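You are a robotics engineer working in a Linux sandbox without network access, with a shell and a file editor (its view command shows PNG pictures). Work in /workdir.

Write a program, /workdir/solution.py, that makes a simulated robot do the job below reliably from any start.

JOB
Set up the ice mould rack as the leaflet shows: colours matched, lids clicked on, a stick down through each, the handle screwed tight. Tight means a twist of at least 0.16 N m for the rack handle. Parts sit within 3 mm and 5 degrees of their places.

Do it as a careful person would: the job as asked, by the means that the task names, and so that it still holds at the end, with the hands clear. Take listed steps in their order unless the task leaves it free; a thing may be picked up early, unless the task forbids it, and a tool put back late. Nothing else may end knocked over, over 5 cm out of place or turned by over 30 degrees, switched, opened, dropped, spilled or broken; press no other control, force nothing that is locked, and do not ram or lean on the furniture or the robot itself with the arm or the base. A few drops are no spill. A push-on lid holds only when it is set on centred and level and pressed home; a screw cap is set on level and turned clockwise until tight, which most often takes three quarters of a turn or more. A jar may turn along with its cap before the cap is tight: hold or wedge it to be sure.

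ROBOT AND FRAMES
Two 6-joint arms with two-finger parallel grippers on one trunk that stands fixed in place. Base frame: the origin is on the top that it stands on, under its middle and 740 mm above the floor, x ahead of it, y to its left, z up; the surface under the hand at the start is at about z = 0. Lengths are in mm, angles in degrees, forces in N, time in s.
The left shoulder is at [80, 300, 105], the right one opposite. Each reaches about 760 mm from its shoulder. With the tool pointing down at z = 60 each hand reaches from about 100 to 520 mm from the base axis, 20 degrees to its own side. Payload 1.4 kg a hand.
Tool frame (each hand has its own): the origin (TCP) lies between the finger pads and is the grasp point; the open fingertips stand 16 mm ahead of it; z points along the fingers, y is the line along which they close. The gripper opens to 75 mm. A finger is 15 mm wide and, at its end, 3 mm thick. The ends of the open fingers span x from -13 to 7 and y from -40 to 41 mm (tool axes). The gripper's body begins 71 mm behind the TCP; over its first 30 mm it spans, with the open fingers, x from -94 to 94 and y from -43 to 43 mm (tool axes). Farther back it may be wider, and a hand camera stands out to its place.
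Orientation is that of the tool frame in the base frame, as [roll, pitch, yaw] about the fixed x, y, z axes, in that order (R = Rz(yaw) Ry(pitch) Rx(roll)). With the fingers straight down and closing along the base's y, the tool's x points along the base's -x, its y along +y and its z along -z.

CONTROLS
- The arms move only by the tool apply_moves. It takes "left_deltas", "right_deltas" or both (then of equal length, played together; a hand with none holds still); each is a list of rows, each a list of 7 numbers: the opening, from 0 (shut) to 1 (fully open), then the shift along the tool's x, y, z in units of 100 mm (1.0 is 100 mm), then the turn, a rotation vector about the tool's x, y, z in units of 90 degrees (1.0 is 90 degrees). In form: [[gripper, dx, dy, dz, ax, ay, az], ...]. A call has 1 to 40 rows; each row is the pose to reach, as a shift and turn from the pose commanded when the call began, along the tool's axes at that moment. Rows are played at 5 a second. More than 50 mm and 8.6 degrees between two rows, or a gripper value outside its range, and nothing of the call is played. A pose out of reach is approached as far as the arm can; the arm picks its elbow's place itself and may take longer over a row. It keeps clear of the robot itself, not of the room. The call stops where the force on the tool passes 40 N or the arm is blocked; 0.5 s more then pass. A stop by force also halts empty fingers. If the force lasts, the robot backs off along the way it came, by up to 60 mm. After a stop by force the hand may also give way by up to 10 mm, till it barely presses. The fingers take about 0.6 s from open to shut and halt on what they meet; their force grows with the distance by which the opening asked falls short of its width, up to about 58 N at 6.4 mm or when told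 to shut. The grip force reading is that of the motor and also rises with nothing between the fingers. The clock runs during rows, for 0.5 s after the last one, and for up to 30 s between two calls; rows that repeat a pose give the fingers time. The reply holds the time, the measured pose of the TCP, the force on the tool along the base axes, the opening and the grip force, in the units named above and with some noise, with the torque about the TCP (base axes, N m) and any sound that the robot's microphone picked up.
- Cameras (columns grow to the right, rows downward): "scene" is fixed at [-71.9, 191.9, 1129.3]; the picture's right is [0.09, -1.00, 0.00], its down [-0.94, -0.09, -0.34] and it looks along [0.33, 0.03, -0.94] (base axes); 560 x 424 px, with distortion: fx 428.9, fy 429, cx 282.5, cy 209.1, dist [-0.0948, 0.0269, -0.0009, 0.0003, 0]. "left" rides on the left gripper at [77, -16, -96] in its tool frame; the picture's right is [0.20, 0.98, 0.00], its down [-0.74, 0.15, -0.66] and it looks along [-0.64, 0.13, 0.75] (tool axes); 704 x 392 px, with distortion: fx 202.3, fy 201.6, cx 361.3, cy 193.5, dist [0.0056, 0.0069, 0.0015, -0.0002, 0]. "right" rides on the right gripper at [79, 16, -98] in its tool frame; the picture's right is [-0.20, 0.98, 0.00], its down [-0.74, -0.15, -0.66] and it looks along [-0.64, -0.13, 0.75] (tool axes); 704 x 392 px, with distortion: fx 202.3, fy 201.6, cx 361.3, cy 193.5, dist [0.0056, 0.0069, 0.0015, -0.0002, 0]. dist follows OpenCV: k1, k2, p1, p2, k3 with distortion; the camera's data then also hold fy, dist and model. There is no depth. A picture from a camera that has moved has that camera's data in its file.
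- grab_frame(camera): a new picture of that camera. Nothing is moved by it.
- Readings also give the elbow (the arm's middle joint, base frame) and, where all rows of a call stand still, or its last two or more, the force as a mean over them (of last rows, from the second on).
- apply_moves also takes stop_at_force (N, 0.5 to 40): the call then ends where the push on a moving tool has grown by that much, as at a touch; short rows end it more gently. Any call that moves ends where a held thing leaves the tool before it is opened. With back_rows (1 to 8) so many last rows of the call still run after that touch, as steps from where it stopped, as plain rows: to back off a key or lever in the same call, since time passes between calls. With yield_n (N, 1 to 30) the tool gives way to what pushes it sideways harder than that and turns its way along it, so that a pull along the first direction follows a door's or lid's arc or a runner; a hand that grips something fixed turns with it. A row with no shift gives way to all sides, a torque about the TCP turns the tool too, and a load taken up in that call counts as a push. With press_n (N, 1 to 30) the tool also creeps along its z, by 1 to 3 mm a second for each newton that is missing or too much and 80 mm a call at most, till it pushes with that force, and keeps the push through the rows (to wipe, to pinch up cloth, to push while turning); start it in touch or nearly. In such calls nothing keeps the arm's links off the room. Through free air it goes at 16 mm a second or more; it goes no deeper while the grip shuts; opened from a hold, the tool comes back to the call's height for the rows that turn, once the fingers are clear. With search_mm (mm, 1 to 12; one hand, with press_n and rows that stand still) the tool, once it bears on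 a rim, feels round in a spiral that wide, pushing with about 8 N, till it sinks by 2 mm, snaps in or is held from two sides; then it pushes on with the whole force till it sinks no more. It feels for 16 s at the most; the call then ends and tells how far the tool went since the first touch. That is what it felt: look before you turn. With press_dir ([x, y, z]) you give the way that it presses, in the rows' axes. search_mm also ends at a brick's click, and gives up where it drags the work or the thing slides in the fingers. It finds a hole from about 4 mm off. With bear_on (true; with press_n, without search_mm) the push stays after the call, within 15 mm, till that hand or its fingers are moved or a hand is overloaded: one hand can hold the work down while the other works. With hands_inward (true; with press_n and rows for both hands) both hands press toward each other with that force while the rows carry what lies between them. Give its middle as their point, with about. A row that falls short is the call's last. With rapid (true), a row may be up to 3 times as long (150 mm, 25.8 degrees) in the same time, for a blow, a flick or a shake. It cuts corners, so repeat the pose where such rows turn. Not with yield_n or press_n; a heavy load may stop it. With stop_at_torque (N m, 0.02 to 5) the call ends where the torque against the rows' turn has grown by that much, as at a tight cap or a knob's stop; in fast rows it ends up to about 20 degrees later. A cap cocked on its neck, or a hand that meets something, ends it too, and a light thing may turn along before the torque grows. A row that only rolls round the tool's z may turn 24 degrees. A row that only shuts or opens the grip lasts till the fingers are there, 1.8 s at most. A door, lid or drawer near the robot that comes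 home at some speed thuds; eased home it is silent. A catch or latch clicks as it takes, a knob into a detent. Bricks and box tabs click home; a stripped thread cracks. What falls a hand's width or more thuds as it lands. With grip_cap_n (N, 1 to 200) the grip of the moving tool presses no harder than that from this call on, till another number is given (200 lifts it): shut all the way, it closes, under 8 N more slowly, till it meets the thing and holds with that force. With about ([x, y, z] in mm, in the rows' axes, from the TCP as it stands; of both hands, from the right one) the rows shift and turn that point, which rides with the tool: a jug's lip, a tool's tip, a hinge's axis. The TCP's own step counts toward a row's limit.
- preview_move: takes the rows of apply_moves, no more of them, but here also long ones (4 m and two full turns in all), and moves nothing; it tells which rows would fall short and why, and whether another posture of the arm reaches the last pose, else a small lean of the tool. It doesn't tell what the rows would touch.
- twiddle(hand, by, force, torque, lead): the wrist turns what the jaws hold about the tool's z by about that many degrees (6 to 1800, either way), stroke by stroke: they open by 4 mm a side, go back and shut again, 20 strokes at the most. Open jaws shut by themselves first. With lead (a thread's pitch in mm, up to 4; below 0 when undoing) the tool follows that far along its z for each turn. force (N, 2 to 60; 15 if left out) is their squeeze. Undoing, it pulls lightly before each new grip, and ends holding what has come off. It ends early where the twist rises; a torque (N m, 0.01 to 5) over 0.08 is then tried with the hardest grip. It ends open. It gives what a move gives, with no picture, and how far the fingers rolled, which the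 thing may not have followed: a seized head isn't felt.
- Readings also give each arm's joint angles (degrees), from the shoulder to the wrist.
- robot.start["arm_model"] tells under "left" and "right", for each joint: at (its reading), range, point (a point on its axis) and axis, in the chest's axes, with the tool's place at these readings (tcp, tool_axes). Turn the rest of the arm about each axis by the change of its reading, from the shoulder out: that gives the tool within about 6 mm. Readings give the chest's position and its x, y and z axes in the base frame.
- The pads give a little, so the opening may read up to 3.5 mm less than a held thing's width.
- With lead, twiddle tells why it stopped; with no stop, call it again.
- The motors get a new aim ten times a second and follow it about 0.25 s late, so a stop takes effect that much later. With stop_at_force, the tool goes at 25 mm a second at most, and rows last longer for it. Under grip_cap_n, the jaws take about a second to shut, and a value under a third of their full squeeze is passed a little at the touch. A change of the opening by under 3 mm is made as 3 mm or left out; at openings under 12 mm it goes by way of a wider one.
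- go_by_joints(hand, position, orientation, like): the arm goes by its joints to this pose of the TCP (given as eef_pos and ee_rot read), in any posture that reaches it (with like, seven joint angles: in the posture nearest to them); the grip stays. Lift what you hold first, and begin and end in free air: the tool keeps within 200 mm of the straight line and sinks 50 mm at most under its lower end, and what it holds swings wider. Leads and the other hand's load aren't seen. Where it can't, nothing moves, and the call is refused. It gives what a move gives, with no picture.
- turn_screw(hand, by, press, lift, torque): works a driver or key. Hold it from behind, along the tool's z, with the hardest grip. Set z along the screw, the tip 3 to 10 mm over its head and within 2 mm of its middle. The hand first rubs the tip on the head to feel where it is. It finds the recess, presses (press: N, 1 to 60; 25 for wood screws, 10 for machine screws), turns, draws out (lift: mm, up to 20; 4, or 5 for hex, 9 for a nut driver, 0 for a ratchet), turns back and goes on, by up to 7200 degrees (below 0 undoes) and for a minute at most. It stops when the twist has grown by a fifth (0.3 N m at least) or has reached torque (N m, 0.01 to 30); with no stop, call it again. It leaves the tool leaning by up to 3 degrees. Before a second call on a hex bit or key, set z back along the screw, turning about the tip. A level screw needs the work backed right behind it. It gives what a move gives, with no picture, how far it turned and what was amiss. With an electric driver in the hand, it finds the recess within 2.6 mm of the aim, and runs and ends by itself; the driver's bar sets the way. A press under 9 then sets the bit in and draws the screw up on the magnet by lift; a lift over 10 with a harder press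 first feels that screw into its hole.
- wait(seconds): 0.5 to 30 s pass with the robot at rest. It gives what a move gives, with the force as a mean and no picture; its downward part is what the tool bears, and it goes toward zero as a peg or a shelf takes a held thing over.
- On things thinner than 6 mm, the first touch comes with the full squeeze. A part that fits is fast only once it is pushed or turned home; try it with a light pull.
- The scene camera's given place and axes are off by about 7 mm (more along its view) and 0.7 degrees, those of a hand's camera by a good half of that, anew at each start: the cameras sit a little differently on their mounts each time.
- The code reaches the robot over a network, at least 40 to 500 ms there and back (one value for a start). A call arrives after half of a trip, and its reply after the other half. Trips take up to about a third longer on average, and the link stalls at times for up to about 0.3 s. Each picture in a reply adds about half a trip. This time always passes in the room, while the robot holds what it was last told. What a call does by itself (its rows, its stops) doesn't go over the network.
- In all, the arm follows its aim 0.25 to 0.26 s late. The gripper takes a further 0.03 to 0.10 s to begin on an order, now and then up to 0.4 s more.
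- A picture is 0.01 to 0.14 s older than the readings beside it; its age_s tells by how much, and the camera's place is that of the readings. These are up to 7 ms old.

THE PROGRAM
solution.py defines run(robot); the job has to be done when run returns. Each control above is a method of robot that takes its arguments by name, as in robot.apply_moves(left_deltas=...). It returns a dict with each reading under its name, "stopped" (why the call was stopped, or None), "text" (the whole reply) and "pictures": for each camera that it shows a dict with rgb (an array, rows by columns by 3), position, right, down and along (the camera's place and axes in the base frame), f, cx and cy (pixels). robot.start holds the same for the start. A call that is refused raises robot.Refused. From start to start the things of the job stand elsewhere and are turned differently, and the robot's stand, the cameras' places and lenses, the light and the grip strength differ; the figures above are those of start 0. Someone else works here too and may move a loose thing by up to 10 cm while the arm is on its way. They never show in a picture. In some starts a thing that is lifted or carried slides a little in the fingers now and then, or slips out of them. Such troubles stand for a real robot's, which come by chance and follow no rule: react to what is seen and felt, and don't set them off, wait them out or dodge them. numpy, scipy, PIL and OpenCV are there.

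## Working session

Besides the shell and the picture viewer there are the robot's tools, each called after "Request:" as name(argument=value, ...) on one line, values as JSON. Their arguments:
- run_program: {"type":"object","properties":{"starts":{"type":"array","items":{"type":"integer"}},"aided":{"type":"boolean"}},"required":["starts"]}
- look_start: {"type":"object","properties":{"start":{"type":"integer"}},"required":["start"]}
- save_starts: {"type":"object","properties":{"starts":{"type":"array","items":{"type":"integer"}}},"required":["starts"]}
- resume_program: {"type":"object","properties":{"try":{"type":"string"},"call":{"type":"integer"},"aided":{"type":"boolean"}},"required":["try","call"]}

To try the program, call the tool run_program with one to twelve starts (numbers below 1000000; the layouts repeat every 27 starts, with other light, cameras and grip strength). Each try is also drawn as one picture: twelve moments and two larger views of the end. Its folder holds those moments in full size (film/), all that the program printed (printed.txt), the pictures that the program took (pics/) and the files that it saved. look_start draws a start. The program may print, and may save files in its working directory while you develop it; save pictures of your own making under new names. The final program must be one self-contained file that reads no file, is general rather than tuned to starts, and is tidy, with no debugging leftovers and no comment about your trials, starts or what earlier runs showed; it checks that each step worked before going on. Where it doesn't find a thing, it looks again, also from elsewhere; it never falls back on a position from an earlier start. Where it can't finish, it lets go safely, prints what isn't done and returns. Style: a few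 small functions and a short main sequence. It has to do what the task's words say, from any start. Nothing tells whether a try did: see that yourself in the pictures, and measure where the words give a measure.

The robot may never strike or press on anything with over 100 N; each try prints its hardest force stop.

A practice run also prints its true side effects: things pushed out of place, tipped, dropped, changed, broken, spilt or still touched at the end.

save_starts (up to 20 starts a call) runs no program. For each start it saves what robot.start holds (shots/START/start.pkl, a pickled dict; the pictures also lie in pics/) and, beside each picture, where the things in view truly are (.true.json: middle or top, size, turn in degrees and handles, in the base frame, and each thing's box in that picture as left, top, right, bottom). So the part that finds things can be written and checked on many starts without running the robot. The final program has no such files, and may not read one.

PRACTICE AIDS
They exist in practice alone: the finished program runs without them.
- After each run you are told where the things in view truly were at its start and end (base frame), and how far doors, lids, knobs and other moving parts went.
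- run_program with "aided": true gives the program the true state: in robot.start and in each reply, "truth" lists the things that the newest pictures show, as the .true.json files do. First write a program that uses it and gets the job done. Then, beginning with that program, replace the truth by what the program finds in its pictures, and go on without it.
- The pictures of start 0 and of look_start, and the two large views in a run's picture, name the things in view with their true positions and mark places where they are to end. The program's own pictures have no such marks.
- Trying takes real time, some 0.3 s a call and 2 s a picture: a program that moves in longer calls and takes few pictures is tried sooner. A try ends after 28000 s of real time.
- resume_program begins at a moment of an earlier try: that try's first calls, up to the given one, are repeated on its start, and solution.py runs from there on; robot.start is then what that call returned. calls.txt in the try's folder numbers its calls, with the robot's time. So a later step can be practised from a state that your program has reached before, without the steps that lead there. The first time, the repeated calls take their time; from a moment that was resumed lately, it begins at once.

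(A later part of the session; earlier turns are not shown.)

```bash
cd /workdir/dev; cat src/c_room.py src/d_arm.py src/e_plan.py
```

```text
# ---------------------------------------------------------------- what stands in the way

# A solid is a box with rounded upright edges, given in the axes of the thing that it belongs to:
# half its length, half its width, the rounding's radius at its foot and at its top, its foot and its top.
MAST = [(shift(0, 0, 0), solid) for solid in ((0, 0, 52, 52, 0, 60), (0, 0, 30, 30, 60, 900))]
BOARD = 8.0  # the thickness of the boards on the table


def beads(*knots, count):
    """Balls (x, y, z, radius) evenly along each stretch between these."""
    return np.vstack([np.linspace(a, b, count, endpoint=False) for a, b in zip(knots, knots[1:])] + [knots[-1:]])


FINGER = np.vstack([beads((tip, 1.5, 14.5, 1.5), (waist, 4, -7, 4), (root, 14, -55, 13), count=4)
                    for tip, waist, root in ((3.5, 3, -4), (0.5, -6, -18), (-2.5, -15, -32), (-5.5, -24, -46))]
                   + [beads((-62, 15, -64, 15), (-80, 15, -64, 15), count=1)])
BODY = np.vstack([beads((-79, y, -79, 21), (-13, y, -79, 21), count=3) for y in (-32, -11, 11, 32)]
                 + [beads((-44, 0, -110, 36), (-44, 0, -180, 38), count=3), [(-84, 0, -112, 28)]])
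CAMERA = beads((86, 17, -106, 32), (60, 14, -130, 20), (-5, 0, -135, 20), count=2)


# The hand as the robot sees it when it stops it short of the arm's own base and upper arm: three balls on a finger, and the rest.
GUARD = np.array([(1, 2, 5, 27), (-4, 15, -60, 33), (-43, 1, -58, 46),
                  (91, -16, -110, 29), (83, -30, -110, 28), (-27, 2, -79, 61), (-49, -1, -173, 53), (38, -9, -114, 24)], float)


def moved_balls(T, balls):
    centres = apply(T, balls[:, :3])
    return np.concatenate([centres, np.broadcast_to(balls[:, 3:], centres.shape[:-1] + (1,))], -1)


def link_solid(start, end, radius):
    along = unit(end - start)
    across = unit(np.cross(along, (0.3, 0.5, 0.8)))
    return pose(np.c_[across, np.cross(along, across), along], start), (0, 0, radius, radius, -0.7 * radius, np.linalg.norm(end - start) + 0.7 * radius)


class Obstacles:
    """Solids, each with its pose, and the clutter on the table, to measure distances from."""

    FAR = 30.0

    def __init__(self, solids, clutter=None):
        self.places, self.sizes = (np.array(column, float) for column in zip(*solids))
        self.middles = self.places[:, :3, 3] + self.places[:, :3, 2] * self.sizes[:, 4:].mean(1, keepdims=True)
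        halves = np.c_[self.sizes[:, :2] + self.sizes[:, 2:4].max(1, keepdims=True), np.diff(self.sizes[:, 4:]) / 2]
        self.bounds = (abs(self.places[:, :3, :3]) @ halves[..., None])[..., 0]
        self.clutter = clutter

    def distance(self, points, within):
        """How far each point is from the nearest solid, where that is within so far."""
        flat = points.reshape(-1, 3)
        least = np.full(len(flat), float(within))
        near = (self.middles + self.bounds > flat.min(0, initial=9999) - within) & (self.middles - self.bounds < flat.max(0, initial=-9999) + within)
        for n in np.flatnonzero(near.all(1)):
            half_x, half_y, low_radius, top_radius, low, top = self.sizes[n]
            x, y, z = self.places[n, :3, :3].T @ (flat - self.places[n, :3, 3]).T
            x, y, beyond = np.maximum(abs(x) - half_x, 0), np.maximum(abs(y) - half_y, 0), np.maximum(low - z, z - top)
            aside = np.sqrt(x * x + y * y) - low_radius - (top_radius - low_radius) * ramp(z, low, top)
            least = np.minimum(least, np.where((aside > 0) & (beyond > 0), np.sqrt(aside ** 2 + beyond ** 2), np.maximum(aside, beyond)))
        return least.reshape(points.shape[:-1])

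    def apart(self, balls):
        """For each row of balls, the least distance to a solid or the clutter, up to FAR."""
        least = self.distance(balls[..., :3], self.FAR + 45)
        if self.clutter is not None:
            least = np.minimum(least, self.clutter.distance(balls[..., :3]))
        return np.minimum(least - balls[..., 3], self.FAR).min(-1)

    def clearance(self, balls):
        """The same with the table, on which the hand's thick parts also keep clear of a board."""
        heights, radii = balls[..., 2], balls[..., 3]
        return np.minimum(self.apart(balls), (heights - np.minimum(2 * radii - 3, BOARD) - radii).min(-1))

    def hide(self, points, eye):
        """Which of the points a solid hides from the eye, or nearly."""
        depths = np.r_[5:60:4, 60:170:7]
        rays = points[:, None] + unit(eye - points)[:, None] * depths[:, None]
        return (self.distance(rays, 4) < np.minimum(depths / 5, 3)).any(1)


# ---------------------------------------------------------------- moving

class Trouble(Exception):
    """A step has not worked."""


class NoWay(Trouble):
    """A move has not been begun."""


def steps(start, end, mm, degrees):
    """Joint angles from start (left out) to end, so close together that the tool moves by this much at most."""
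    tools = forward(0, np.linspace(start, end, 9))
    shifts = np.linalg.norm(np.diff(tools[:, :3, 3], axis=0), axis=1)
    turns = np.degrees(np.linalg.norm(np.diff(tools[:, :3, :3], axis=0), axis=(1, 2))) / 2 ** 0.5
    return np.linspace(start, end, 2 + int(8 * max(shifts.max() / mm, turns.max() / degrees)))[1:]


def along(points, mm, degrees):
    return np.vstack([steps(start, end, mm, degrees) for start, end in zip(points, points[1:])])


class Arm(ArmModel):
    """One arm with its hand. Poses are true ones; joint angles are those that are read."""

    PLAY = np.array([0.2, 0.48, 0.4, 0.28, 0.28, 0.25])  # how far friction keeps each joint behind its aim
    STIFFNESS = np.radians([80, 80, 80, 10, 10, 10]) * 1000  # N mm for each degree that a joint is off its aim

    def __init__(self, robot, hand):
        self.robot, self.hand, self.side = robot, hand, 1 if hand == "left" else -1
        start = self.read_pose(robot.start)
        super().__init__((60, 300 * self.side, 105), start, inv(start) @ camera_pose(robot.start["pictures"][hand]))
        self.heard, self.slipped = "", False
        self.read(robot.start)
        self.rest = self.joints_for(self.over(50 if hand == "left" else -25, 290, 230, 23))
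        self.aim, self.trust, self.opening = self.q.copy(), np.ones(6), 75.0
        self.wood, self.casts = np.ones(1), []  # how warm the table has looked to its camera, and how the greys have
        self.held = self.grip = None  # the part in the fingers, and its pose in the tool's axes
        self.squeeze = 10

    def read_pose(self, reply):
        roll, pitch, yaw = reply[self.hand + "_ee_rot"]
        return pose(spin(Z, yaw) @ spin(Y, pitch) @ spin(X, roll), reply[self.hand + "_eef_pos"])

    def read(self, reply):
        self.reply, self.q = reply, inverse(self.base, self.read_pose(reply))
        self.width, self.force = reply[self.hand + "_grip_width"], np.array(reply[self.hand + "_wrist_force"])
        self.heard += "".join(line for line in reply["text"].splitlines() if "heard" in line)
        self.slipped |= "left the tool" in reply["text"]

    @property
    def tool(self):
        return self.tool_at(self.q)

    @property
    def carried(self):
        return None if self.held is None else moved_balls(self.grip, self.held.balls)

    def look(self):
        if self.held:
            self.held.place = self.tool @ self.grip
        return View(self.robot.grab_frame(camera=self.hand)["pictures"][self.hand], self)

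    def send(self, aims, **options):
        """Plays rows that take the joints' aims through these angles."""
        for some in np.split(aims, range(40, len(aims), 40)):
            rows = [[self.opening / 75, *gap(forward(0, self.aim), T) / np.repeat([100, 90], 3)] for T in forward(0, some)]
            self.read(self.robot.apply_moves(**{self.hand + "_deltas": np.array(rows).tolist()}, **options))
            self.aim = some[-1].copy()
            if self.reply["stopped"] or "short by" in self.reply["text"]:
                self.aim, self.trust = self.q.copy(), np.zeros(6)
                raise Trouble(self.reply["stopped"] or "the arm fell short")

    def follow(self, path, free=True):
        """Takes the joints through these angles, with their aims leading by the play."""
        lead, aims = np.clip(self.aim - self.q, -self.PLAY, self.PLAY), [self.aim]
        for last, q in zip([self.q, *path], path):
            lead = np.clip(lead + 8 * (q - last), -self.PLAY, self.PLAY)
            aims.append(q + lead)
        before = self.q
        self.send(along(aims, 40, 7.5))
        if free:
            settled = (abs(self.q - before) > 2) & (abs(lead) == self.PLAY)
            self.aim -= settled * (1 - 0.8 * self.trust) * (self.aim - self.q - lead)
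            self.trust[settled] = 1

    def straight(self, T, free=True, mm=12):
        """Takes the tool along a straight line to T."""
        step = gap(self.tool, T)
        count = 1 + int(max(np.linalg.norm(step[:3]) / mm, np.linalg.norm(step[3:]) / 6))
        path = self.joints_for(np.array([nudged(self.tool, step * part) for part in np.linspace(0, 1, count + 1)[1:]]))
        if slack(path).min() < -1:
            raise NoWay("the way is out of reach")
        self.follow(path, free)

    def settle(self, T, point=(0, 0, 0), within=1.0):
        """Corrects the joints till this point of the tool is where T has it."""
        goal = self.joints_for(T)
        for attempt in range(6):
            if np.linalg.norm(apply(self.tool, point) - apply(T, point)) < within * (1 + attempt / 8) and abs(goal - self.q).max() < 0.6:
                break
            beyond = np.where(abs(goal - self.q) > 0.1, goal + 0.8 * self.PLAY * np.sign(goal - self.q), self.q)
            self.send(along([self.aim, beyond, beyond, goal], 40, 7.5))
            self.aim += np.clip(0.5 * (self.q - goal), -0.2, 0.2)

    def loaded(self, q, point, newtons, twist=0.0):
        """The aims with which this point of the tool bears down so hard at q, and twists clockwise with so many N m."""
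        tools = self.tool_at(q + 0.01 * np.eye(7, 6))
        lifts = apply(tools, [point])[:, 0, 2]
        turns = np.radians([rotvec(T[:3, :3] @ tools[6, :3, :3].T)[2] for T in tools[:6]])
        return q - (newtons * (lifts[:6] - lifts[6]) + 1000 * twist * turns) / np.radians(0.01) / self.STIFFNESS

    def push(self, point, newtons, twist=0.0):
        self.send(along([self.aim, self.loaded(self.q, point, newtons, twist)], 25, 5))

    def open(self, width):
        self.opening = float(width)
        self.send(self.aim[None])

    def shut(self, newtons):
        self.opening, self.squeeze = 0.0, newtons
        for _ in range(2):
            with suppress(Trouble):
                return self.send(np.tile(self.aim, (3, 1)), grip_cap_n=newtons)

    def balls(self, q, opening, carried=None):
        """The hand, the forearm and what is carried, as rows of balls for each set of joint angles."""
        joints, tool = self.links_at(q)
        finger = FINGER + (0, opening / 2, 0, 0)
        hand = [CAMERA * (1, -self.side, 1, 1), BODY, finger, finger * (1, -1, 1, 1)] + ([] if carried is None else [carried])
        links = np.stack([joints[n] + (joints[n + 1] - joints[n]) * part for n, part in ((2, 0.5), (2, 0), (1, 0.75), (1, 0.5), (1, 0.25), (1, 0))], -2)
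        return np.concatenate([moved_balls(tool, np.vstack(hand)), np.insert(links, 3, 45, -1)], -2)

    def own_room(self, q, opening):
        """How far the hand keeps from where the robot stops it short of the mast, the arm's own base and its upper arm."""
        joints, tool = chain(self.base * Z, q)
        finger = GUARD[:3] + (0, opening / 2, 0, 0)
        balls = moved_balls(tool, np.r_[finger, finger * (1, -1, 1, 1), GUARD[3:] * (1, self.side, 1, 1)])
        centres, (shoulder, elbow) = balls[..., :3], joints[:2, ..., None, :]
        part = np.clip(((centres - shoulder) * (elbow - shoulder)).sum(-1, keepdims=True) / UPPER ** 2, 0, 1)
        upper = np.linalg.norm(centres - shoulder - part * (elbow - shoulder), axis=-1) - 30 + 33 * part[..., 0]
        foot, post, mast = (np.linalg.norm(centres - np.clip(centres, middle - corner, middle + corner), axis=-1)
                            for middle, corner in np.array([(0 * Z, (21, 86, 54)), (0 * Z, 51 * Z), (self.base * (-1, -1, 0), 30 * Z)]))
        return (np.min([upper, foot, post - 25, mast - 50], 0) - balls[..., 3]).min(-1)

    def room(self, q, obstacles, opening, carried=None):
        return np.minimum(obstacles.clearance(self.balls(q, opening, carried)), self.own_room(q, opening) - 5)

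    def solids(self):
        """The arm at rest, as the other one has to mind it."""
        joints, tool = self.links_at(self.rest)
        links = [link_solid(start, end, 48) for start, end in zip(joints, joints[1:])]
        base = [(shift(*self.base[:2], 0), solid) for solid in ((0, 0, 52, 52, 0, 70), (0, 0, 46, 46, 70, 150))]
        return links + base + [(tool, (85, 35, 25, 25, -200, -55)), (tool, (30, 40, 25, 5, -55, 18))]

    def over(self, azimuth, radius, z, tilt=0.0, roll=0.0, side=0.0):
        """A tool pose, told from the arm's own base."""
        return pose(leaning(azimuth, tilt, roll, side), (*self.base[:2], z) + spin(Z, azimuth) @ (radius * X))

    def waypoints(self, ends):
        """Postures that lift the hand from both ends of a way, and high ones between them."""
        lifted = [shift(T[:3, 3] + rise * Z - back * T[:3, 2]) @ pose(spin(spin(Z, q[0]) @ Y, -lean) @ T[:3, :3]) for q, T in zip(ends, self.tool_at(ends))
                  for rise, back in ((25, 0), (0, 35), (55, 0), (20, 60), (90, 0), (130, 0)) for lean in (0, 12, 24)]
        high = [np.r_[q[0], self.joints_for(self.over(0, radius, 235, tilt))[1:5], q[5]]
                for q in np.linspace(*ends, 4) for radius, tilt in ((210, 18), (290, 24), (420, 42))]
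        return np.vstack([self.joints_for(np.array(lifted)), high])

    def route(self, goal, obstacles, wary):
        """Joint angles to pass on a way to the goal, or None. Where wary, the way keeps well clear of the obstacles; else more ways are tried."""
        carried, opening = self.carried, max(self.width, self.opening)
        ends = np.array([self.q, goal])
        rooms, places = self.room(ends, obstacles, opening, carried), forward(0, ends)[:, :3, 3]

        def clear(q):
            away = np.linalg.norm(forward(0, q)[:, None, :3, 3] - places, axis=-1)
            needed = (np.minimum(rooms, 6) - 1.5 + (0.08 if wary else 0.04) * away).min(1)
            return self.room(q, obstacles, opening, carried) >= np.minimum(needed, 14 if wary else 8)
        nodes = self.waypoints(ends)
        if not wary:
            nodes = np.r_[nodes, nodes + DICE.normal(0, 8, nodes.shape), nodes + DICE.normal(0, 20, nodes.shape)]
        nodes = np.r_[ends, nodes[(slack(nodes) > 1.5) & clear(nodes)]]
        lengths = np.linalg.norm((nodes[:, None] - nodes) * (1, 1, 1, 0.7, 0.7, 0.4), axis=-1) + 3
        proven = np.zeros(lengths.shape, bool)
        for _ in range(700):
            ahead, path = dijkstra(lengths, indices=1, return_predecessors=True)[1], [0]
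            while path[-1] > 1 or len(path) == 1:
                path.append(ahead[path[-1]])
            if path[-1] != 1:
                return None
            for a, b in zip(path, path[1:]):
                q = steps(nodes[a], nodes[b], 14, 6)
                proven[a, b] = proven[a, b] or all(clear(q[n::3]).all() for n in range(min(3, len(q))))
                if not proven[a, b]:
                    lengths[a, b] = lengths[b, a] = np.inf
                    break
            else:
                return list(nodes[path[1:]])
        return None

    def travel(self, T, obstacles):
        """Takes the tool to T through free air."""
        goal = self.joints_for(T)
        points = slack(goal) > 0 and (self.route(goal, obstacles, True) or self.route(goal, obstacles, False))
        if not points:
            raise NoWay("there is no clear way")
        path = np.vstack([np.r_[steps(start, end, 30, 6.5), [end]] for start, end in zip([self.q, *points], points)])
        self.follow(path)
        if abs(self.q - goal).max() > 1.5:
            self.send(np.tile(self.aim, (3, 1)))
        if abs(gap(self.tool, T) / np.repeat([20, 5], 3)).max() > 1:
            raise Trouble("the arm did not get there")


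# ---------------------------------------------------------------- choosing grips

class Grasp:
    """A way to hold a part: the tool's pose in the part's axes, which may be turned about the part's upright."""

    def __init__(self, tool, turns, width, opening, squeeze, cost=0.0):
        self.turns, self.width, self.opening, self.squeeze, self.cost = turns, width, opening, squeeze, cost
        self.tools = pose(spin(Z, np.array(turns))) @ tool


def pinch(height, depth, lean, turn=0):
    """A tool pose that has this point of a part's upright so deep between the fingers, which lean about their closing line."""
    return pose(spin(Z, turn) @ spin(Y, lean) @ DOWN, height * Z) @ up(-depth)


def lean_of(grip):
    return np.degrees(np.arctan2(grip[0, 2], -grip[2, 2]))


ANY_WAY, EITHER_WAY = np.arange(0, 360, 11.25), (0, 180)
NO_GRASP = Grasp(np.eye(4), [0], 0, 0, 0, np.inf)


def accesses(arm, grasps, place, moves, obstacles, failures=(), leeway=0):
    """For each grasp of a part at this place: the cost of its best tool pose that can also make these shifts, and that pose."""
    which = np.concatenate([[n] * len(grasp.tools) for n, grasp in enumerate(grasps)])
    tools = place @ np.concatenate([grasp.tools for grasp in grasps])
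    q = arm.joints_for(pose(p=moves)[:, None] @ tools)
    spare, room = slack(q).min(0) + min(leeway, 1.5), np.full(len(tools), -1.0)
    for opening in {grasp.opening for grasp in grasps}:
        some = (spare > 2) & np.array([grasps[n].opening == opening for n in which])
        if some.any():
            room[some] = arm.room(q[:, some], obstacles, opening).min(0) + leeway
    q = q[0]
    cost = 4 * ramp(room, 12, 1.5) ** 2 + 2 * ramp(spare, 8, 2) + ramp(q[:, 2], 60, 30) + abs(q[:, 4:]).sum(1) / 200
    cost[room < 1.5] = np.inf
    unlike = np.linalg.norm((tools[:, None] - np.reshape(failures, (-1, 4, 4)))[..., :3, :] * (1, 1, 1, 0.02), axis=(2, 3))
    cost += np.where((unlike < 0.3).sum(1) < 2, 2 * (unlike < 0.6).sum(1), np.inf)
    best = [np.flatnonzero(which == n)[cost[which == n].argmin()] for n in range(len(grasps))]
    return cost[best] + [grasp.cost / 2 for grasp in grasps], tools[best]


def viewpoints(arm, point, R, obstacles, distance, part=None):
    """Free tool poses, the best first, that are turned about like R and have a point well in the camera's view, and a part there unhidden."""
    azimuth = heading(point - arm.base)
    roll = np.clip(wrap(heading(R[:, 1]) - azimuth - 90), -105, 105)
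    turns = np.array([spin(spin(Z, azimuth) @ Y, -lean) @ R for lean in (0, 10, 20)]
                     + [leaning(azimuth, tilt, one) for one in (roll, roll / 2, 0, 80, -80) for tilt in (0, 10, 20, 30, 40, 50)])
    tools = np.concatenate([pose(turns, point - turns @ (0.15 * ahead, 0, ahead)) for ahead in (distance, 0.75 * distance, 1.5 * distance)])
    q = arm.joints_for(tools)
    room = arm.room(q, obstacles, max(arm.opening, arm.width), arm.carried)
    cost = 8 * ramp(room, 16, 0) + 3 * ramp(tools[:, 2, 3], 100, 60) + 8 * (slack(q) < 3) + np.add.outer(range(3), np.arange(len(turns)) / 20).ravel()
    tools, cost = tools[cost < 8], cost[cost < 8]
    if part is not None:
        corners = apply(part.place, part.pieces[0][::5])
        cost += [6 * part.others.hide(corners, eye).mean() for eye in (tools @ arm.mount())[:, :3, 3]]
    return tools[np.argsort(cost)]
```

```bash
cd /workdir/dev; cat src/g_find.py src/k_scene.py src/l_survey.py src/m_ways.py
```

```text
# ---------------------------------------------------------------- finding things

def search_rack(view, tops):
    """The likeliest rack pose in a picture and its score; tops is the height of what each hole holds, or 0."""
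    cell = 4
    radius = np.hypot(*np.mgrid[-11:12, -11:12]) * cell
    table = grid(range(20, 620, cell), range(-420, 580, cell), [0])[:, :, 0]
    above = {z: view.at(table + (z or Rack.centre) * Z) for z in {0, *tops}}
    bare = np.array([(0, 38, 0), (0, -38, 0), (0, 105, 0), (0, -105, 0), (74, 38, 0), (74, -38, 0), (-74, 38, 0), (-74, -38, 0)])

    def match(z, colour):
        inside, around = (radius <= 27, radius > 33) if z else ((radius >= 22) & (radius <= 32), radius > 38)
        found = np.float32(np.nan_to_num(view.tint(above[z], colour) if z else hue(above[z], colour)))
        return cv2.GaussianBlur(cv2.filter2D(found, -1, inside / inside.sum() - around / around.sum()), (0, 0), 1)

    maps = [match(z, colour) for z, colour in zip(tops, Rack.hole_colours)]
    maps += [cv2.GaussianBlur(np.nan_to_num(2 * greyness(above[0]) - 1), (0, 0), 1.5)] * len(bare)
    best = (-9, None)
    for yaw in range(-45, 46, 3):
        steps = np.round(apply(level_pose(0, 0, yaw), np.r_[Rack.holes, bare])[:, :2] / cell).astype(int)
        each = np.array([np.roll(found, -step, (0, 1)) for found, step in zip(maps, steps)])
        score = each[:6].mean(0) + np.maximum(each[0:6:2], each[1:6:2]).min(0) + 0.4 * each[6:].mean(0)
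        at = np.unravel_index(score.argmax(), score.shape)
        best = max(best, (score[at], level_pose(*table[at][:2], yaw)), key=lambda found: found[0])
    return best


def sight_rack(view, place, slop):
    """The empty rack's pose as one picture shows it when the camera's aim may be off by slop degrees, or None."""
    probes = np.array([Rack.holes[:, None] + circle(radius, n=20) for radius in (27, 34, 18)]).reshape(-1, 3)
    for step, count in ((1.2, int(slop / 1.2)), (0.4, 2)):
        turns = [rot([a * step, b * step, 0]) for a in range(-count, count + 1) for b in range(-count, count + 1)]
        places = view.camera @ pose(turns) @ inv(view.camera) @ place
        seen = view.at(apply(places, probes)).reshape(len(places), 3, 3, -1, 3)
        place = places[(sum(np.nansum(hue(seen[:, :, colour], colour), -1) for colour in range(3)) @ [1, -0.5, -0.5]).argmax()]
    rack = Rack(place)
    rack.refit([view], [20, 20, 20, 5, 5, 5], (6, 5, 4, 3, 2, 2))
    marks = rack.marks(view, rack.place, 2)[0]
    marks = marks[abs(misses(view, marks, rack.place)) < 0.8]
    return rack.place if len(marks) > 130 and len(np.unique(np.round(marks[:, 1] / 76))) == 3 else None


def search_holder(views, slots):
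    """The likeliest pose of the holder that has sticks at these slots: pale strips that stand out, and dark marks at the other slots."""
    cell = 3
    table = grid(range(150, 560, cell), range(-500, 500, cell), [0])[:, :, 0]
    strips, dark, seen = np.zeros((3, *table.shape[:2]))
    for view in views:
        near = np.linalg.norm(table - view.eye, axis=-1) < 520
        aside = 9 * unit(np.cross(table[near] - view.eye, Z))
        for z in (75, 95, 112):
            middle, *flanks = (view.at(table[near] + z * Z + side * aside) for side in (0, -1, 1))
            contrast = np.min([np.linalg.norm(middle - flank, axis=-1) for flank in flanks], 0)
            strips[near] += np.nan_to_num(view.tint(middle, PALE) * ramp(contrast, 10, 40))
            seen[near] += np.isfinite(contrast)
        middle, *around = (view.at(table[near] + (BOARD + Holder.centre) * Z + step) for step in (0, 7 * X, -7 * X, 12 * Y, -12 * Y))
        dark[near] += np.nan_to_num(3 * ramp(brightness(middle) / (brightness(np.array(around)).min(0) + 1), 0.9, 0.6) * view.tint(np.mean(around, 0), PALE))
    votes = [cv2.GaussianBlur((strips if abs(slot - np.array(slots)).min() < 9 else dark) / (seen + 6), (0, 0), 0.7) for slot in Holder.slots]
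    best = (-1, None)
    for yaw in range(50, 131):
        steps = np.round(np.outer(Holder.slots, spin(Z, yaw)[:2, 0]) / cell).astype(int)
        score = sum(np.roll(found, -step, (0, 1)) for found, step in zip(votes, steps)) * (1 - abs(yaw - 90) / 1000)
        at = np.unravel_index(score.argmax(), score.shape)
        best = max(best, (score[at], level_pose(*table[at][:2], yaw, BOARD)), key=lambda found: found[0])
    return best[1]


def blobs(view, colour):
    """Patches as big as a part of this colour (for steel, as the handle's knob): middle, spot on the table, and share of wood round each."""
    rgb = view.colours()
    mask = np.uint8(view.tint(rgb, colour) > 0.5)
    if colour == STEEL:
        mask = cv2.morphologyEx(mask * (brightness(rgb) < 0.6 * np.nanmedian(brightness(rgb))), cv2.MORPH_CLOSE, np.ones((5, 5)))
        mask = cv2.morphologyEx(mask, cv2.MORPH_OPEN, np.ones((5, 5)))
    _, _, stats, centres = cv2.connectedComponentsWithStats(mask, connectivity=4)
    low, high = (250, 4000) if colour == STEEL else (400, 12000)
    for centre, (_, _, width, height, area) in zip(centres[1:], stats[1:]):
        spot = view.on_level(centre, 25) if area > 50 else 9999 * X
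        if -120 < spot[0] < 660 and abs(spot[1]) < 820 and low < area / view.scale(spot) ** 2 < high:
            around = view.woodiness(view.colours(centre + circle(0.6, n=24)[:, :2] * (width + 8, height + 8)))
            yield centre, spot, np.nansum(around) / max(np.isfinite(around).sum(), 8)


def guesses(view, colour, centre, floor):
    """The parts and poses that might explain a blob, on a floor of this height."""
    if colour == STEEL:
        knob = view.on_level(centre, floor + 15)
        handles = [Handle.lying(STEEL, knob, yaw, 88) for yaw in range(0, 360, 3)]
        return [handles[np.nan_to_num(Handle.rod_scores(view, np.array([handle.place for handle in handles]))).argmax()]]
    poses = [(Lid, 12, 0, 0), (Mould, 37, 0, 0)] + [(Mould, 21, yaw, 85) for yaw in range(0, 360, 30)]
    poses += [(Mould, 32, yaw, 55) for yaw in range(0, 360, 60)]
    return [kind.lying(colour, view.on_level(centre, floor + z), yaw, tilt) for kind, z, yaw, tilt in poses]


def nearest_views(views, point, count):
    showing = [view for view in views if np.isfinite(view.at(point + circle(22, n=6))[:, 0]).sum() >= 4]
    return sorted(showing, key=lambda view: np.linalg.norm(view.eye - point))[:count]


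def explain(views, view, parts, others):
    """Those of the guesses that look best in one picture, fitted to the nearest ones, each with its score."""
    ranked = sorted(((part.colouring(view) or 0, n) for n, part in enumerate(parts)), reverse=True)
    for part in [parts[n] for rank, (colouring, n) in enumerate(ranked) if colouring > 0.3 and (rank < 2 or parts[n].tilt < 1)]:
        near, part.others = nearest_views(views, part.middle, 4), others
        if np.median([score for other in near + [view] if (score := part.colouring(other)) is not None] + [0]) > 0.15:
            part.refit(near)
            yield part.likeness(near) or 0, part


def find_parts(views, colours, solids, wanted):
    """The moulds, lids and handles of these colours that the pictures show on the table at wanted spots, the surest first."""
    found = []
    for colour in colours:
        others = Obstacles(solids + [solid for score, part in found if score > 0.7 for solid in part.solids()])
        seen = [(view, centre, spot) for view in views for centre, spot, wood in blobs(view, colour) if wood > 0.25 and wanted(spot)]
        for view, centre, spot in sorted(seen, key=lambda blob: np.linalg.norm(blob[0].eye - blob[2])):
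            sure = [part.middle for score, part in found if part.colour == colour and score > 0.7]
            if not any(np.linalg.norm(view.project(point) - centre) < 22 * view.scale(spot) for point in sure):
                found += explain(views, view, guesses(view, colour, centre, BOARD / 2), others)
    kept = []
    for score, part in sorted(found, key=lambda one: -one[0]):
        if score > 0.3 and 2 < part.middle[2] < 55 and all(np.linalg.norm((part.middle - other.middle)[:2]) > 38 for other in kept):
            part.score = score
            kept.append(part)
    return kept


# ---------------------------------------------------------------- the scene

JOB = {Mould: 6, Lid: 6, Stick: 6, Handle: 1}
SURE = 0.55
TIGHT = 0.42  # the twist as read, in N m, that leaves the handle well over its 0.16 N m in spite of the joints' friction
UNSEEN = [(shift(0, 0, 0), (900, 1200, 0, 0, 0, 126)), (shift(600, 0, 0), (110, 1200, 0, 0, 0, 400))]


class Scene:
    """What is known of the arms and of the things on the table."""

    def __init__(self, robot):
        self.arms = [Arm(robot, "left"), Arm(robot, "right")]
        self.workers = []  # the arms whose errors are known
        self.fixed, self.things = MAST + UNSEEN, []
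        self.table = self.rack = self.holder = None
        self.doubted = []  # the places of the parts that have been looked for again
        self.sweeps = self.drags = 0  # how often all the table has been looked over again, and the rack has been drawn aside
        self.daring = 0  # how much less room than usual a grasp may have

    def other(self, arm):
        return self.arms[arm is self.arms[0]]

    def nearest_arm(self, point):
        return min(self.workers, key=lambda arm: np.linalg.norm(point - arm.base))

    def loose(self, kinds=tuple(JOB)):
        return [thing for thing in self.things if isinstance(thing, kinds) and thing.hole is None]

    def seated(self, kind=Thing):
        return {thing.hole: thing for thing in self.things if isinstance(thing, kind) and thing.hole is not None}

    def due(self):
        """The kind of part that the leaflet asks for next, or None."""
        return next((kind for kind, count in JOB.items() if len(self.seated(kind)) < count), None)

    def free_holes(self, part):
        return [hole for hole in part.holes() if hole not in self.seated(type(part))]

    def solids(self, *without):
        return self.fixed + [solid for thing in self.things if thing not in without for solid in thing.solids()]

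    def obstacles(self, arm, *without):
        """What this arm has to keep clear of while the other one rests."""
        return Obstacles(self.solids(arm.held, *without) + self.other(arm).solids(), self.table)

    def park(self, arm):
        if abs(arm.q - arm.rest).max() > 3:
            arm.travel(arm.tool_at(arm.rest), self.obstacles(arm))

    def go(self, arm, T):
        self.park(self.other(arm))
        arm.travel(T, self.obstacles(arm))

    def look_at(self, arm, point, R, distance=85, part=None):
        if part is not None:
            part.others = Obstacles(self.solids(part))
        for T in viewpoints(arm, point, R, self.obstacles(arm), distance, part)[:9:2]:
            with suppress(NoWay):
                self.go(arm, T)
                return arm.look()
        raise NoWay("there is no place to look from")

    def views_from(self, arm, tools):
        """Pictures from those of these tool poses that can be reached."""
        views = []
        for T in tools:
            with suppress(Trouble):
                self.go(arm, T)
                views.append(arm.look())
        return views

    def look_round(self, arm, point):
        """Pictures of a point's surroundings from high above, with the hand turned three ways."""
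        if not arm.held:
            arm.shut(10)
        views = []
        for roll in (-80, 0, 80):
            with suppress(Trouble):
                views.append(self.look_at(arm, np.r_[point[:2], 40], leaning(heading(point - arm.base), 12, roll), 150))
        return views

    def contents(self, thing):
        """The parts that stand in the rack or in the holder."""
        if thing is self.holder:
            standing = [stick for stick in self.loose(Stick) if abs(apply(inv(thing.place), stick.middle) - (0, 0, stick.centre))[1:].max() < 6]
            return [stick for stick in standing if all(stick is not arm.held for arm in self.arms)]
        return [part for part in self.things if part.hole is not None and thing is self.rack]

    def move(self, thing, place):
        for part in self.contents(thing):
            part.place = place @ inv(thing.place) @ part.place
        thing.place = place

    def examine(self, thing, views, *options):
        """Fits a thing, with what stands in it, to these pictures, and tells how well it matches them."""
        riders, fitted = [part for part in self.contents(thing) if isinstance(part, thing.shown_by)], copy(thing)
        for one in (thing, *riders):
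            one.others = Obstacles(self.solids(one))
        fitted.others, fitted.riders = thing.others, [(part, inv(thing.place) @ part.place) for part in riders]
        fitted.refit(views, *options)
        self.move(thing, fitted.place)
        return fitted.likeness(views) or 0

    def update_parts(self, views, colours, near=None):
        """Replaces the loose parts of these colours by those that the pictures show, near one point or everywhere."""
        def within(point):
            return near is None or np.linalg.norm((point - near)[:2]) < 150
        former = [thing for thing in self.loose() if thing.colour in colours and within(thing.middle)]
        self.things = [thing for thing in self.things if thing not in former]
        racked = Obstacles(self.rack.solids())
        found = find_parts(views, colours, self.solids(), lambda spot: within(spot) and racked.distance(spot, 9) > 0)
        for part in former:
            missed = part.score > SURE and all(np.linalg.norm(part.middle - other.middle) > 38 for other in found)
            if missed and (near is None or np.linalg.norm(part.middle - near) > 38):
                part.score, part.checked = SURE, False
                found.append(part)
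        self.things += found
        self.table.forget(Obstacles(MAST + [solid for thing in self.things if thing.score > SURE for solid in thing.solids()]))

    def update_holder(self, views):
        """Finds the holder with the sticks that are left in it, where it was or elsewhere."""
        slots = [apply(inv(self.holder.place), stick.middle)[0] for stick in self.contents(self.holder)]
        fits = []
        for bonus, place in ((0.1, self.holder.place), (0, search_holder(views, slots))):
            self.move(self.holder, place)
            fits.append((bonus + self.examine(self.holder, nearest_views(views, self.holder.middle, 3)), self.holder.place))
        log('holder', *[f'{score:.2f} {place[:2, 3]} {heading(place[:3, 0]):.0f}' for score, place in fits])
        self.move(self.holder, max(fits, key=lambda fit: fit[0])[1])


# ---------------------------------------------------------------- the first look round

def sweep(scene, arm, offset=0.0):
    """Pictures of all the table that this arm reaches."""
    arm.shut(10)
    azimuths = offset + (np.linspace(-75, 100, 6) if arm.hand == "left" else np.linspace(-40, 60, 4))
    return scene.views_from(arm, [arm.over(a, 230, 172, 5) for a in azimuths] + [arm.over(a, 300, 176, 9, 100) for a in azimuths[::-1]])


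def poses_facing(arm, point, obstacles, count, seed):
    """Tool poses, as unlike as can be, from which the hand's camera sees a point well."""
    dice, n = np.random.default_rng(seed), 4000
    R = leaning(heading(point - arm.base) + dice.uniform(-25, 25, n), dice.uniform(0, 40, n), dice.uniform(-105, 105, n), dice.uniform(-25, 25, n))
    distance = dice.uniform(190, 460, n)
    seen_at = arm.mount()[:3, 3] + distance[:, None] * unit(np.c_[dice.uniform(-0.4, -0.15, n), dice.uniform(-0.3, 0.3, n), np.ones(n)])
    tools = pose(R, point - (R @ seen_at[..., None])[..., 0])
    q = arm.joints_for(tools)
    good = np.flatnonzero(slack(q) > 4)[:700]
    good = good[arm.room(q[good], obstacles, arm.width) > 15]
    good = good[distance[good] < distance[good].min(initial=999) + 90]
    spread, chosen = q[good] / (15, 25, 25, 15, 15, 40), [0]
    for _ in range(min(count, len(good))):
        chosen.append(np.linalg.norm(spread[:, None] - spread[chosen], axis=-1).min(1).argmax())
    return [tools[n] for n in sorted(good[chosen[1:]], key=lambda n: q[n, 5])]


def fit_arm(arm, sightings, rack, rack_spread):
    """The arm's errors and the rack's pose for which all sightings show one level rack, and each one's miss in mm."""
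    corners = box((-70, -100, Rack.centre), (70, 100, Rack.centre))[::2]
    seen = [apply(inv(view.camera) @ place, corners) for view, place in sightings]
    q = np.array([view.q for view, _ in sightings])

    def residuals(x):
        cameras = arm.tool_at(q, x[:-3]) @ arm.mount(x[:-3])
        return (apply(inv(cameras) @ rack @ level_pose(*x[-3:]), corners) - seen).ravel()
    spread, x = np.r_[arm.SPREAD, rack_spread], np.r_[arm.errors, 0, 0, 0]
    for scale in (20, 4, 1):
        x = solve(residuals, spread, scale, x)
    return x[:-3], rack @ level_pose(*x[-3:]), np.linalg.norm(residuals(x).reshape(len(q), -1, 3), axis=-1).mean(1)


def adjust(arm, views, rack, known):
    """Sets the arm's errors from pictures of the empty rack, which is about here, and may be at a known pose. Gives its pose, or None."""
    for slop in (9, 2):
        sightings = [(view, place) for view in views if (place := sight_rack(view, rack, slop)) is not None]
        if len(sightings) < 5:
            return None
        errors, rack, off = fit_arm(arm, sightings, rack, [40, 40, 8])
        if np.sort(off)[-2] > 4:
            return None
        if known is not None and abs(gap(rack, known) / (14, 14, 1, 1, 1, 3)).max() < 1:
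            errors, rack, _ = fit_arm(arm, sightings, known, [0.01] * 3)
        arm.errors = errors
        for view in views:
            view.place()
    return rack if sightings[-1][0] in views[-2:] else None


def calibrate(scene, arm, views, known):
    """Finds the arm's errors from pictures of the empty rack, which are added to the views. Gives the rack's pose, or None."""
    for attempt in range(4):
        rack = max((search_rack(view, [0] * 6) for view in views[-8 if attempt else 0:]), key=lambda found: found[0])[1]
        rack = known if known is not None and not attempt else rack
        fresh = scene.views_from(arm, poses_facing(arm, apply(rack, Rack.centre * Z), scene.obstacles(arm), 8, attempt))
        views += fresh
        if (rack := adjust(arm, fresh, rack, known)) is not None:
            return rack
    return None


def survey(scene):
    """Calibrates the arms on the rack, and finds the things and the free room on the table."""
    for arm in scene.arms:
        arm.straight(shift(arm.tool[:3, 3] + (-10, 0, 45)) @ pose(leaning(arm.q[0], 12)))
    views, rack = [], None
    for arm in scene.arms:
        own = sweep(scene, arm)
        if (found := calibrate(scene, arm, own, rack)) is not None:
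            views, rack = views + own, found
            scene.workers.append(arm)
    if rack is None:
        raise Trouble("the rack was not found")
    for view in views:
        view.place()
    scene.rack, scene.holder, scene.table = Rack(rack), Holder(search_holder(views, Holder.slots), PALE), Table(views)
    scene.fixed = MAST + [scene.table.leaflet(views, rack)]
    scene.things = [scene.rack, scene.holder] + [Stick(scene.holder.place @ shift(slot * X), PALE) for slot in Holder.slots]
    scene.update_parts(views, (PURPLE, ORANGE, GREEN, STEEL))


# ---------------------------------------------------------------- what to take next, and where to put it

STOP = 5.0  # the cost of setting a part down on its way


def pull(scene, part):
    """The shift that draws a lying handle out from under the rack's top plate; none for other parts."""
    if not isinstance(part, Handle) or part.tilt < 45:
        return np.zeros(3)
    shifts = np.outer(range(0, 120, 5), unit(part.place[:3, 2] * (1, 1, 0)))
    room = Obstacles(scene.rack.solids()).clearance(moved_balls(pose(p=shifts + 20 * Z) @ part.place, part.balls))
    return shifts[np.argmax(room > 4)] * (room[0] < -6)


def reach(scene, arm, part, place, rise, grasps=None):
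    """For each grasp of a part at this place, its cost and its best tool pose."""
    moves = np.outer((0, 0.5, 1), rise * Z)
    if place is part.place and (out := pull(scene, part)).any():
        moves = np.r_[moves, moves + out]
    under = [mould for mould in scene.seated(Mould).values() if isinstance(part, Lid) and np.linalg.norm((mould.place - place)[:2, 3]) < 10]
    leeway = 1.5 if arm.held else scene.daring  # a part that is in the hand has to go somewhere
    return accesses(arm, grasps or part.grasps, place, moves, scene.obstacles(arm, part, *under), part.failures, leeway)


def grasp_costs(scene, part, places):
    """The costs of each grasp by each arm for a part at each of these places."""
    return np.array([[reach(scene, arm, part, place, part.rises[0])[0] for arm in scene.workers] for place in places])


def homes(scene, part, holes):
    return [scene.rack.seat_for(part, hole, part.release) for hole in holes]


def home_costs(scene, part, holes):
    return np.array([[reach(scene, arm, part, place, part.rises[1], part.home_grasps)[0] for arm in scene.workers] for place in homes(scene, part, holes)])


def free_spots(scene, part, radius):
    spots = scene.table.spots(Obstacles(scene.solids(part) + [solid for arm in scene.arms for solid in arm.solids()[3:5]]), radius)
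    return [spot for spot in spots if 190 < np.linalg.norm((spot - scene.nearest_arm(spot).base)[:2]) < 480]


def stops(scene, part):
    """Places on the table where a part can be set down for another grip, and the cost of getting it home from each."""
    places = [place for spot in free_spots(scene, part, 42)[:16] for place in part.rests(spot, heading(spot - scene.nearest_arm(spot).base))]
    around = Obstacles(scene.solids(part), scene.table)
    places = [place for place in places if around.apart(moved_balls(place, part.balls)) > 10
              and scene.table.flat(apply(place, np.outer(np.linspace(-10, part.height + 10, 9), Z)))]
    if not places:
        return [], np.zeros((0, len(scene.workers), len(part.grasps))), np.zeros(0)
    costs = grasp_costs(scene, part, places)
    home = onward = home_costs(scene, part, scene.free_holes(part)).min(0)
    for _ in range(2):
        rest = STOP + (costs + onward).min((1, 2))
        onward = np.minimum(home, (costs + rest[:, None, None]).min(0))
    return places, costs, rest


def choose(scene, parts):
    """The part to take next, with the arm, the grasp and the hole for it. Holes that will be hard to get at later come first."""
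    holes, kind = sorted({hole for part in parts for hole in scene.free_holes(part)}), type(parts[0])
    seats = [kind(scene.rack.seat_for(parts[0], hole, kind.seat)) for hole in holes]
    later = copy(scene)
    later.things = [thing for thing in scene.things if thing not in parts] + seats
    take, take_later = (np.array([grasp_costs(one, part, [part.place])[0] for part in parts]) for one in (scene, later))
    home, home_later = (np.array([home_costs(one, seat, [hole])[0] for seat, hole in zip(seats, holes)]) for one in (scene, later))
    loss = np.minimum(home_later, home + 6).clip(0, 99) - home.clip(0, 99)
    unfit = np.array([[0 if hole in part.holes() else np.inf for hole in holes] for part in parts])[..., None, None]
    ways = []
    for n, m in zip(*linear_sum_assignment(np.minimum((take_later[:, None] + home + loss / 2 + unfit).min((2, 3)), 30))):
        total = take[n] + home[m] + unfit[n, m]
        arm, grasp = np.unravel_index(total.argmin(), total.shape)
        if np.isfinite(total.min()) and kind is scene.due():
            wait = take[n, arm, grasp] - take_later[n, arm, grasp] - loss[m, arm, grasp] - 0.2 * home[m, arm, grasp]
            ways.append((wait + 0.3 * take[n, arm, grasp] - 2 * parts[n].checked, n, arm, grasp, holes[m]))
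    for n in np.argsort(take.min((1, 2))):
        if not ways:
            _, costs, rest = stops(scene, parts[n])
            total = take[n] + (costs + rest[:, None, None]).min(0, initial=np.inf)
            ways += [(0, n, *np.unravel_index(total.argmin(), total.shape), None)] * int(np.isfinite(total.min()))
    if not ways:
        return None
    _, n, arm, grasp, hole = min(ways)
    return parts[n], scene.workers[arm], parts[n].grasps[grasp], hole


def destination(scene, arm, wanted, home=True):
    """Where the held part is to go: a hole, the wanted one if it can, or None for the table; and the tool's pose there."""
    part = arm.held
    holes = scene.free_holes(part) if home and type(part) is scene.due() and part.goes_home(arm.grip, arm.width) else []
    grasp = [Grasp(inv(arm.grip), part.grasps[0].turns, arm.width, arm.width + 16, arm.squeeze)]
    ways = [(*reach(scene, arm, part, place, part.rises[1], grasp), 3 * (hole != wanted), hole) for hole, place in zip(holes, homes(scene, part, holes))]
    if part.misses >= part.patience or not any(np.isfinite(way[0]) for way in ways):
        places, _, rest = stops(scene, part)
        ways += [(*reach(scene, arm, part, place, part.rises[0], grasp), min(more, 99) - 50, None) for place, more in zip(places, rest)]
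    cost, tools, _, hole = min(ways, key=lambda way: way[0] + way[2], default=[np.inf] * 4)
    if not np.isfinite(cost):
        raise Trouble(f"the {part} cannot be put anywhere with this grip")
    return hole, tools[0]
```

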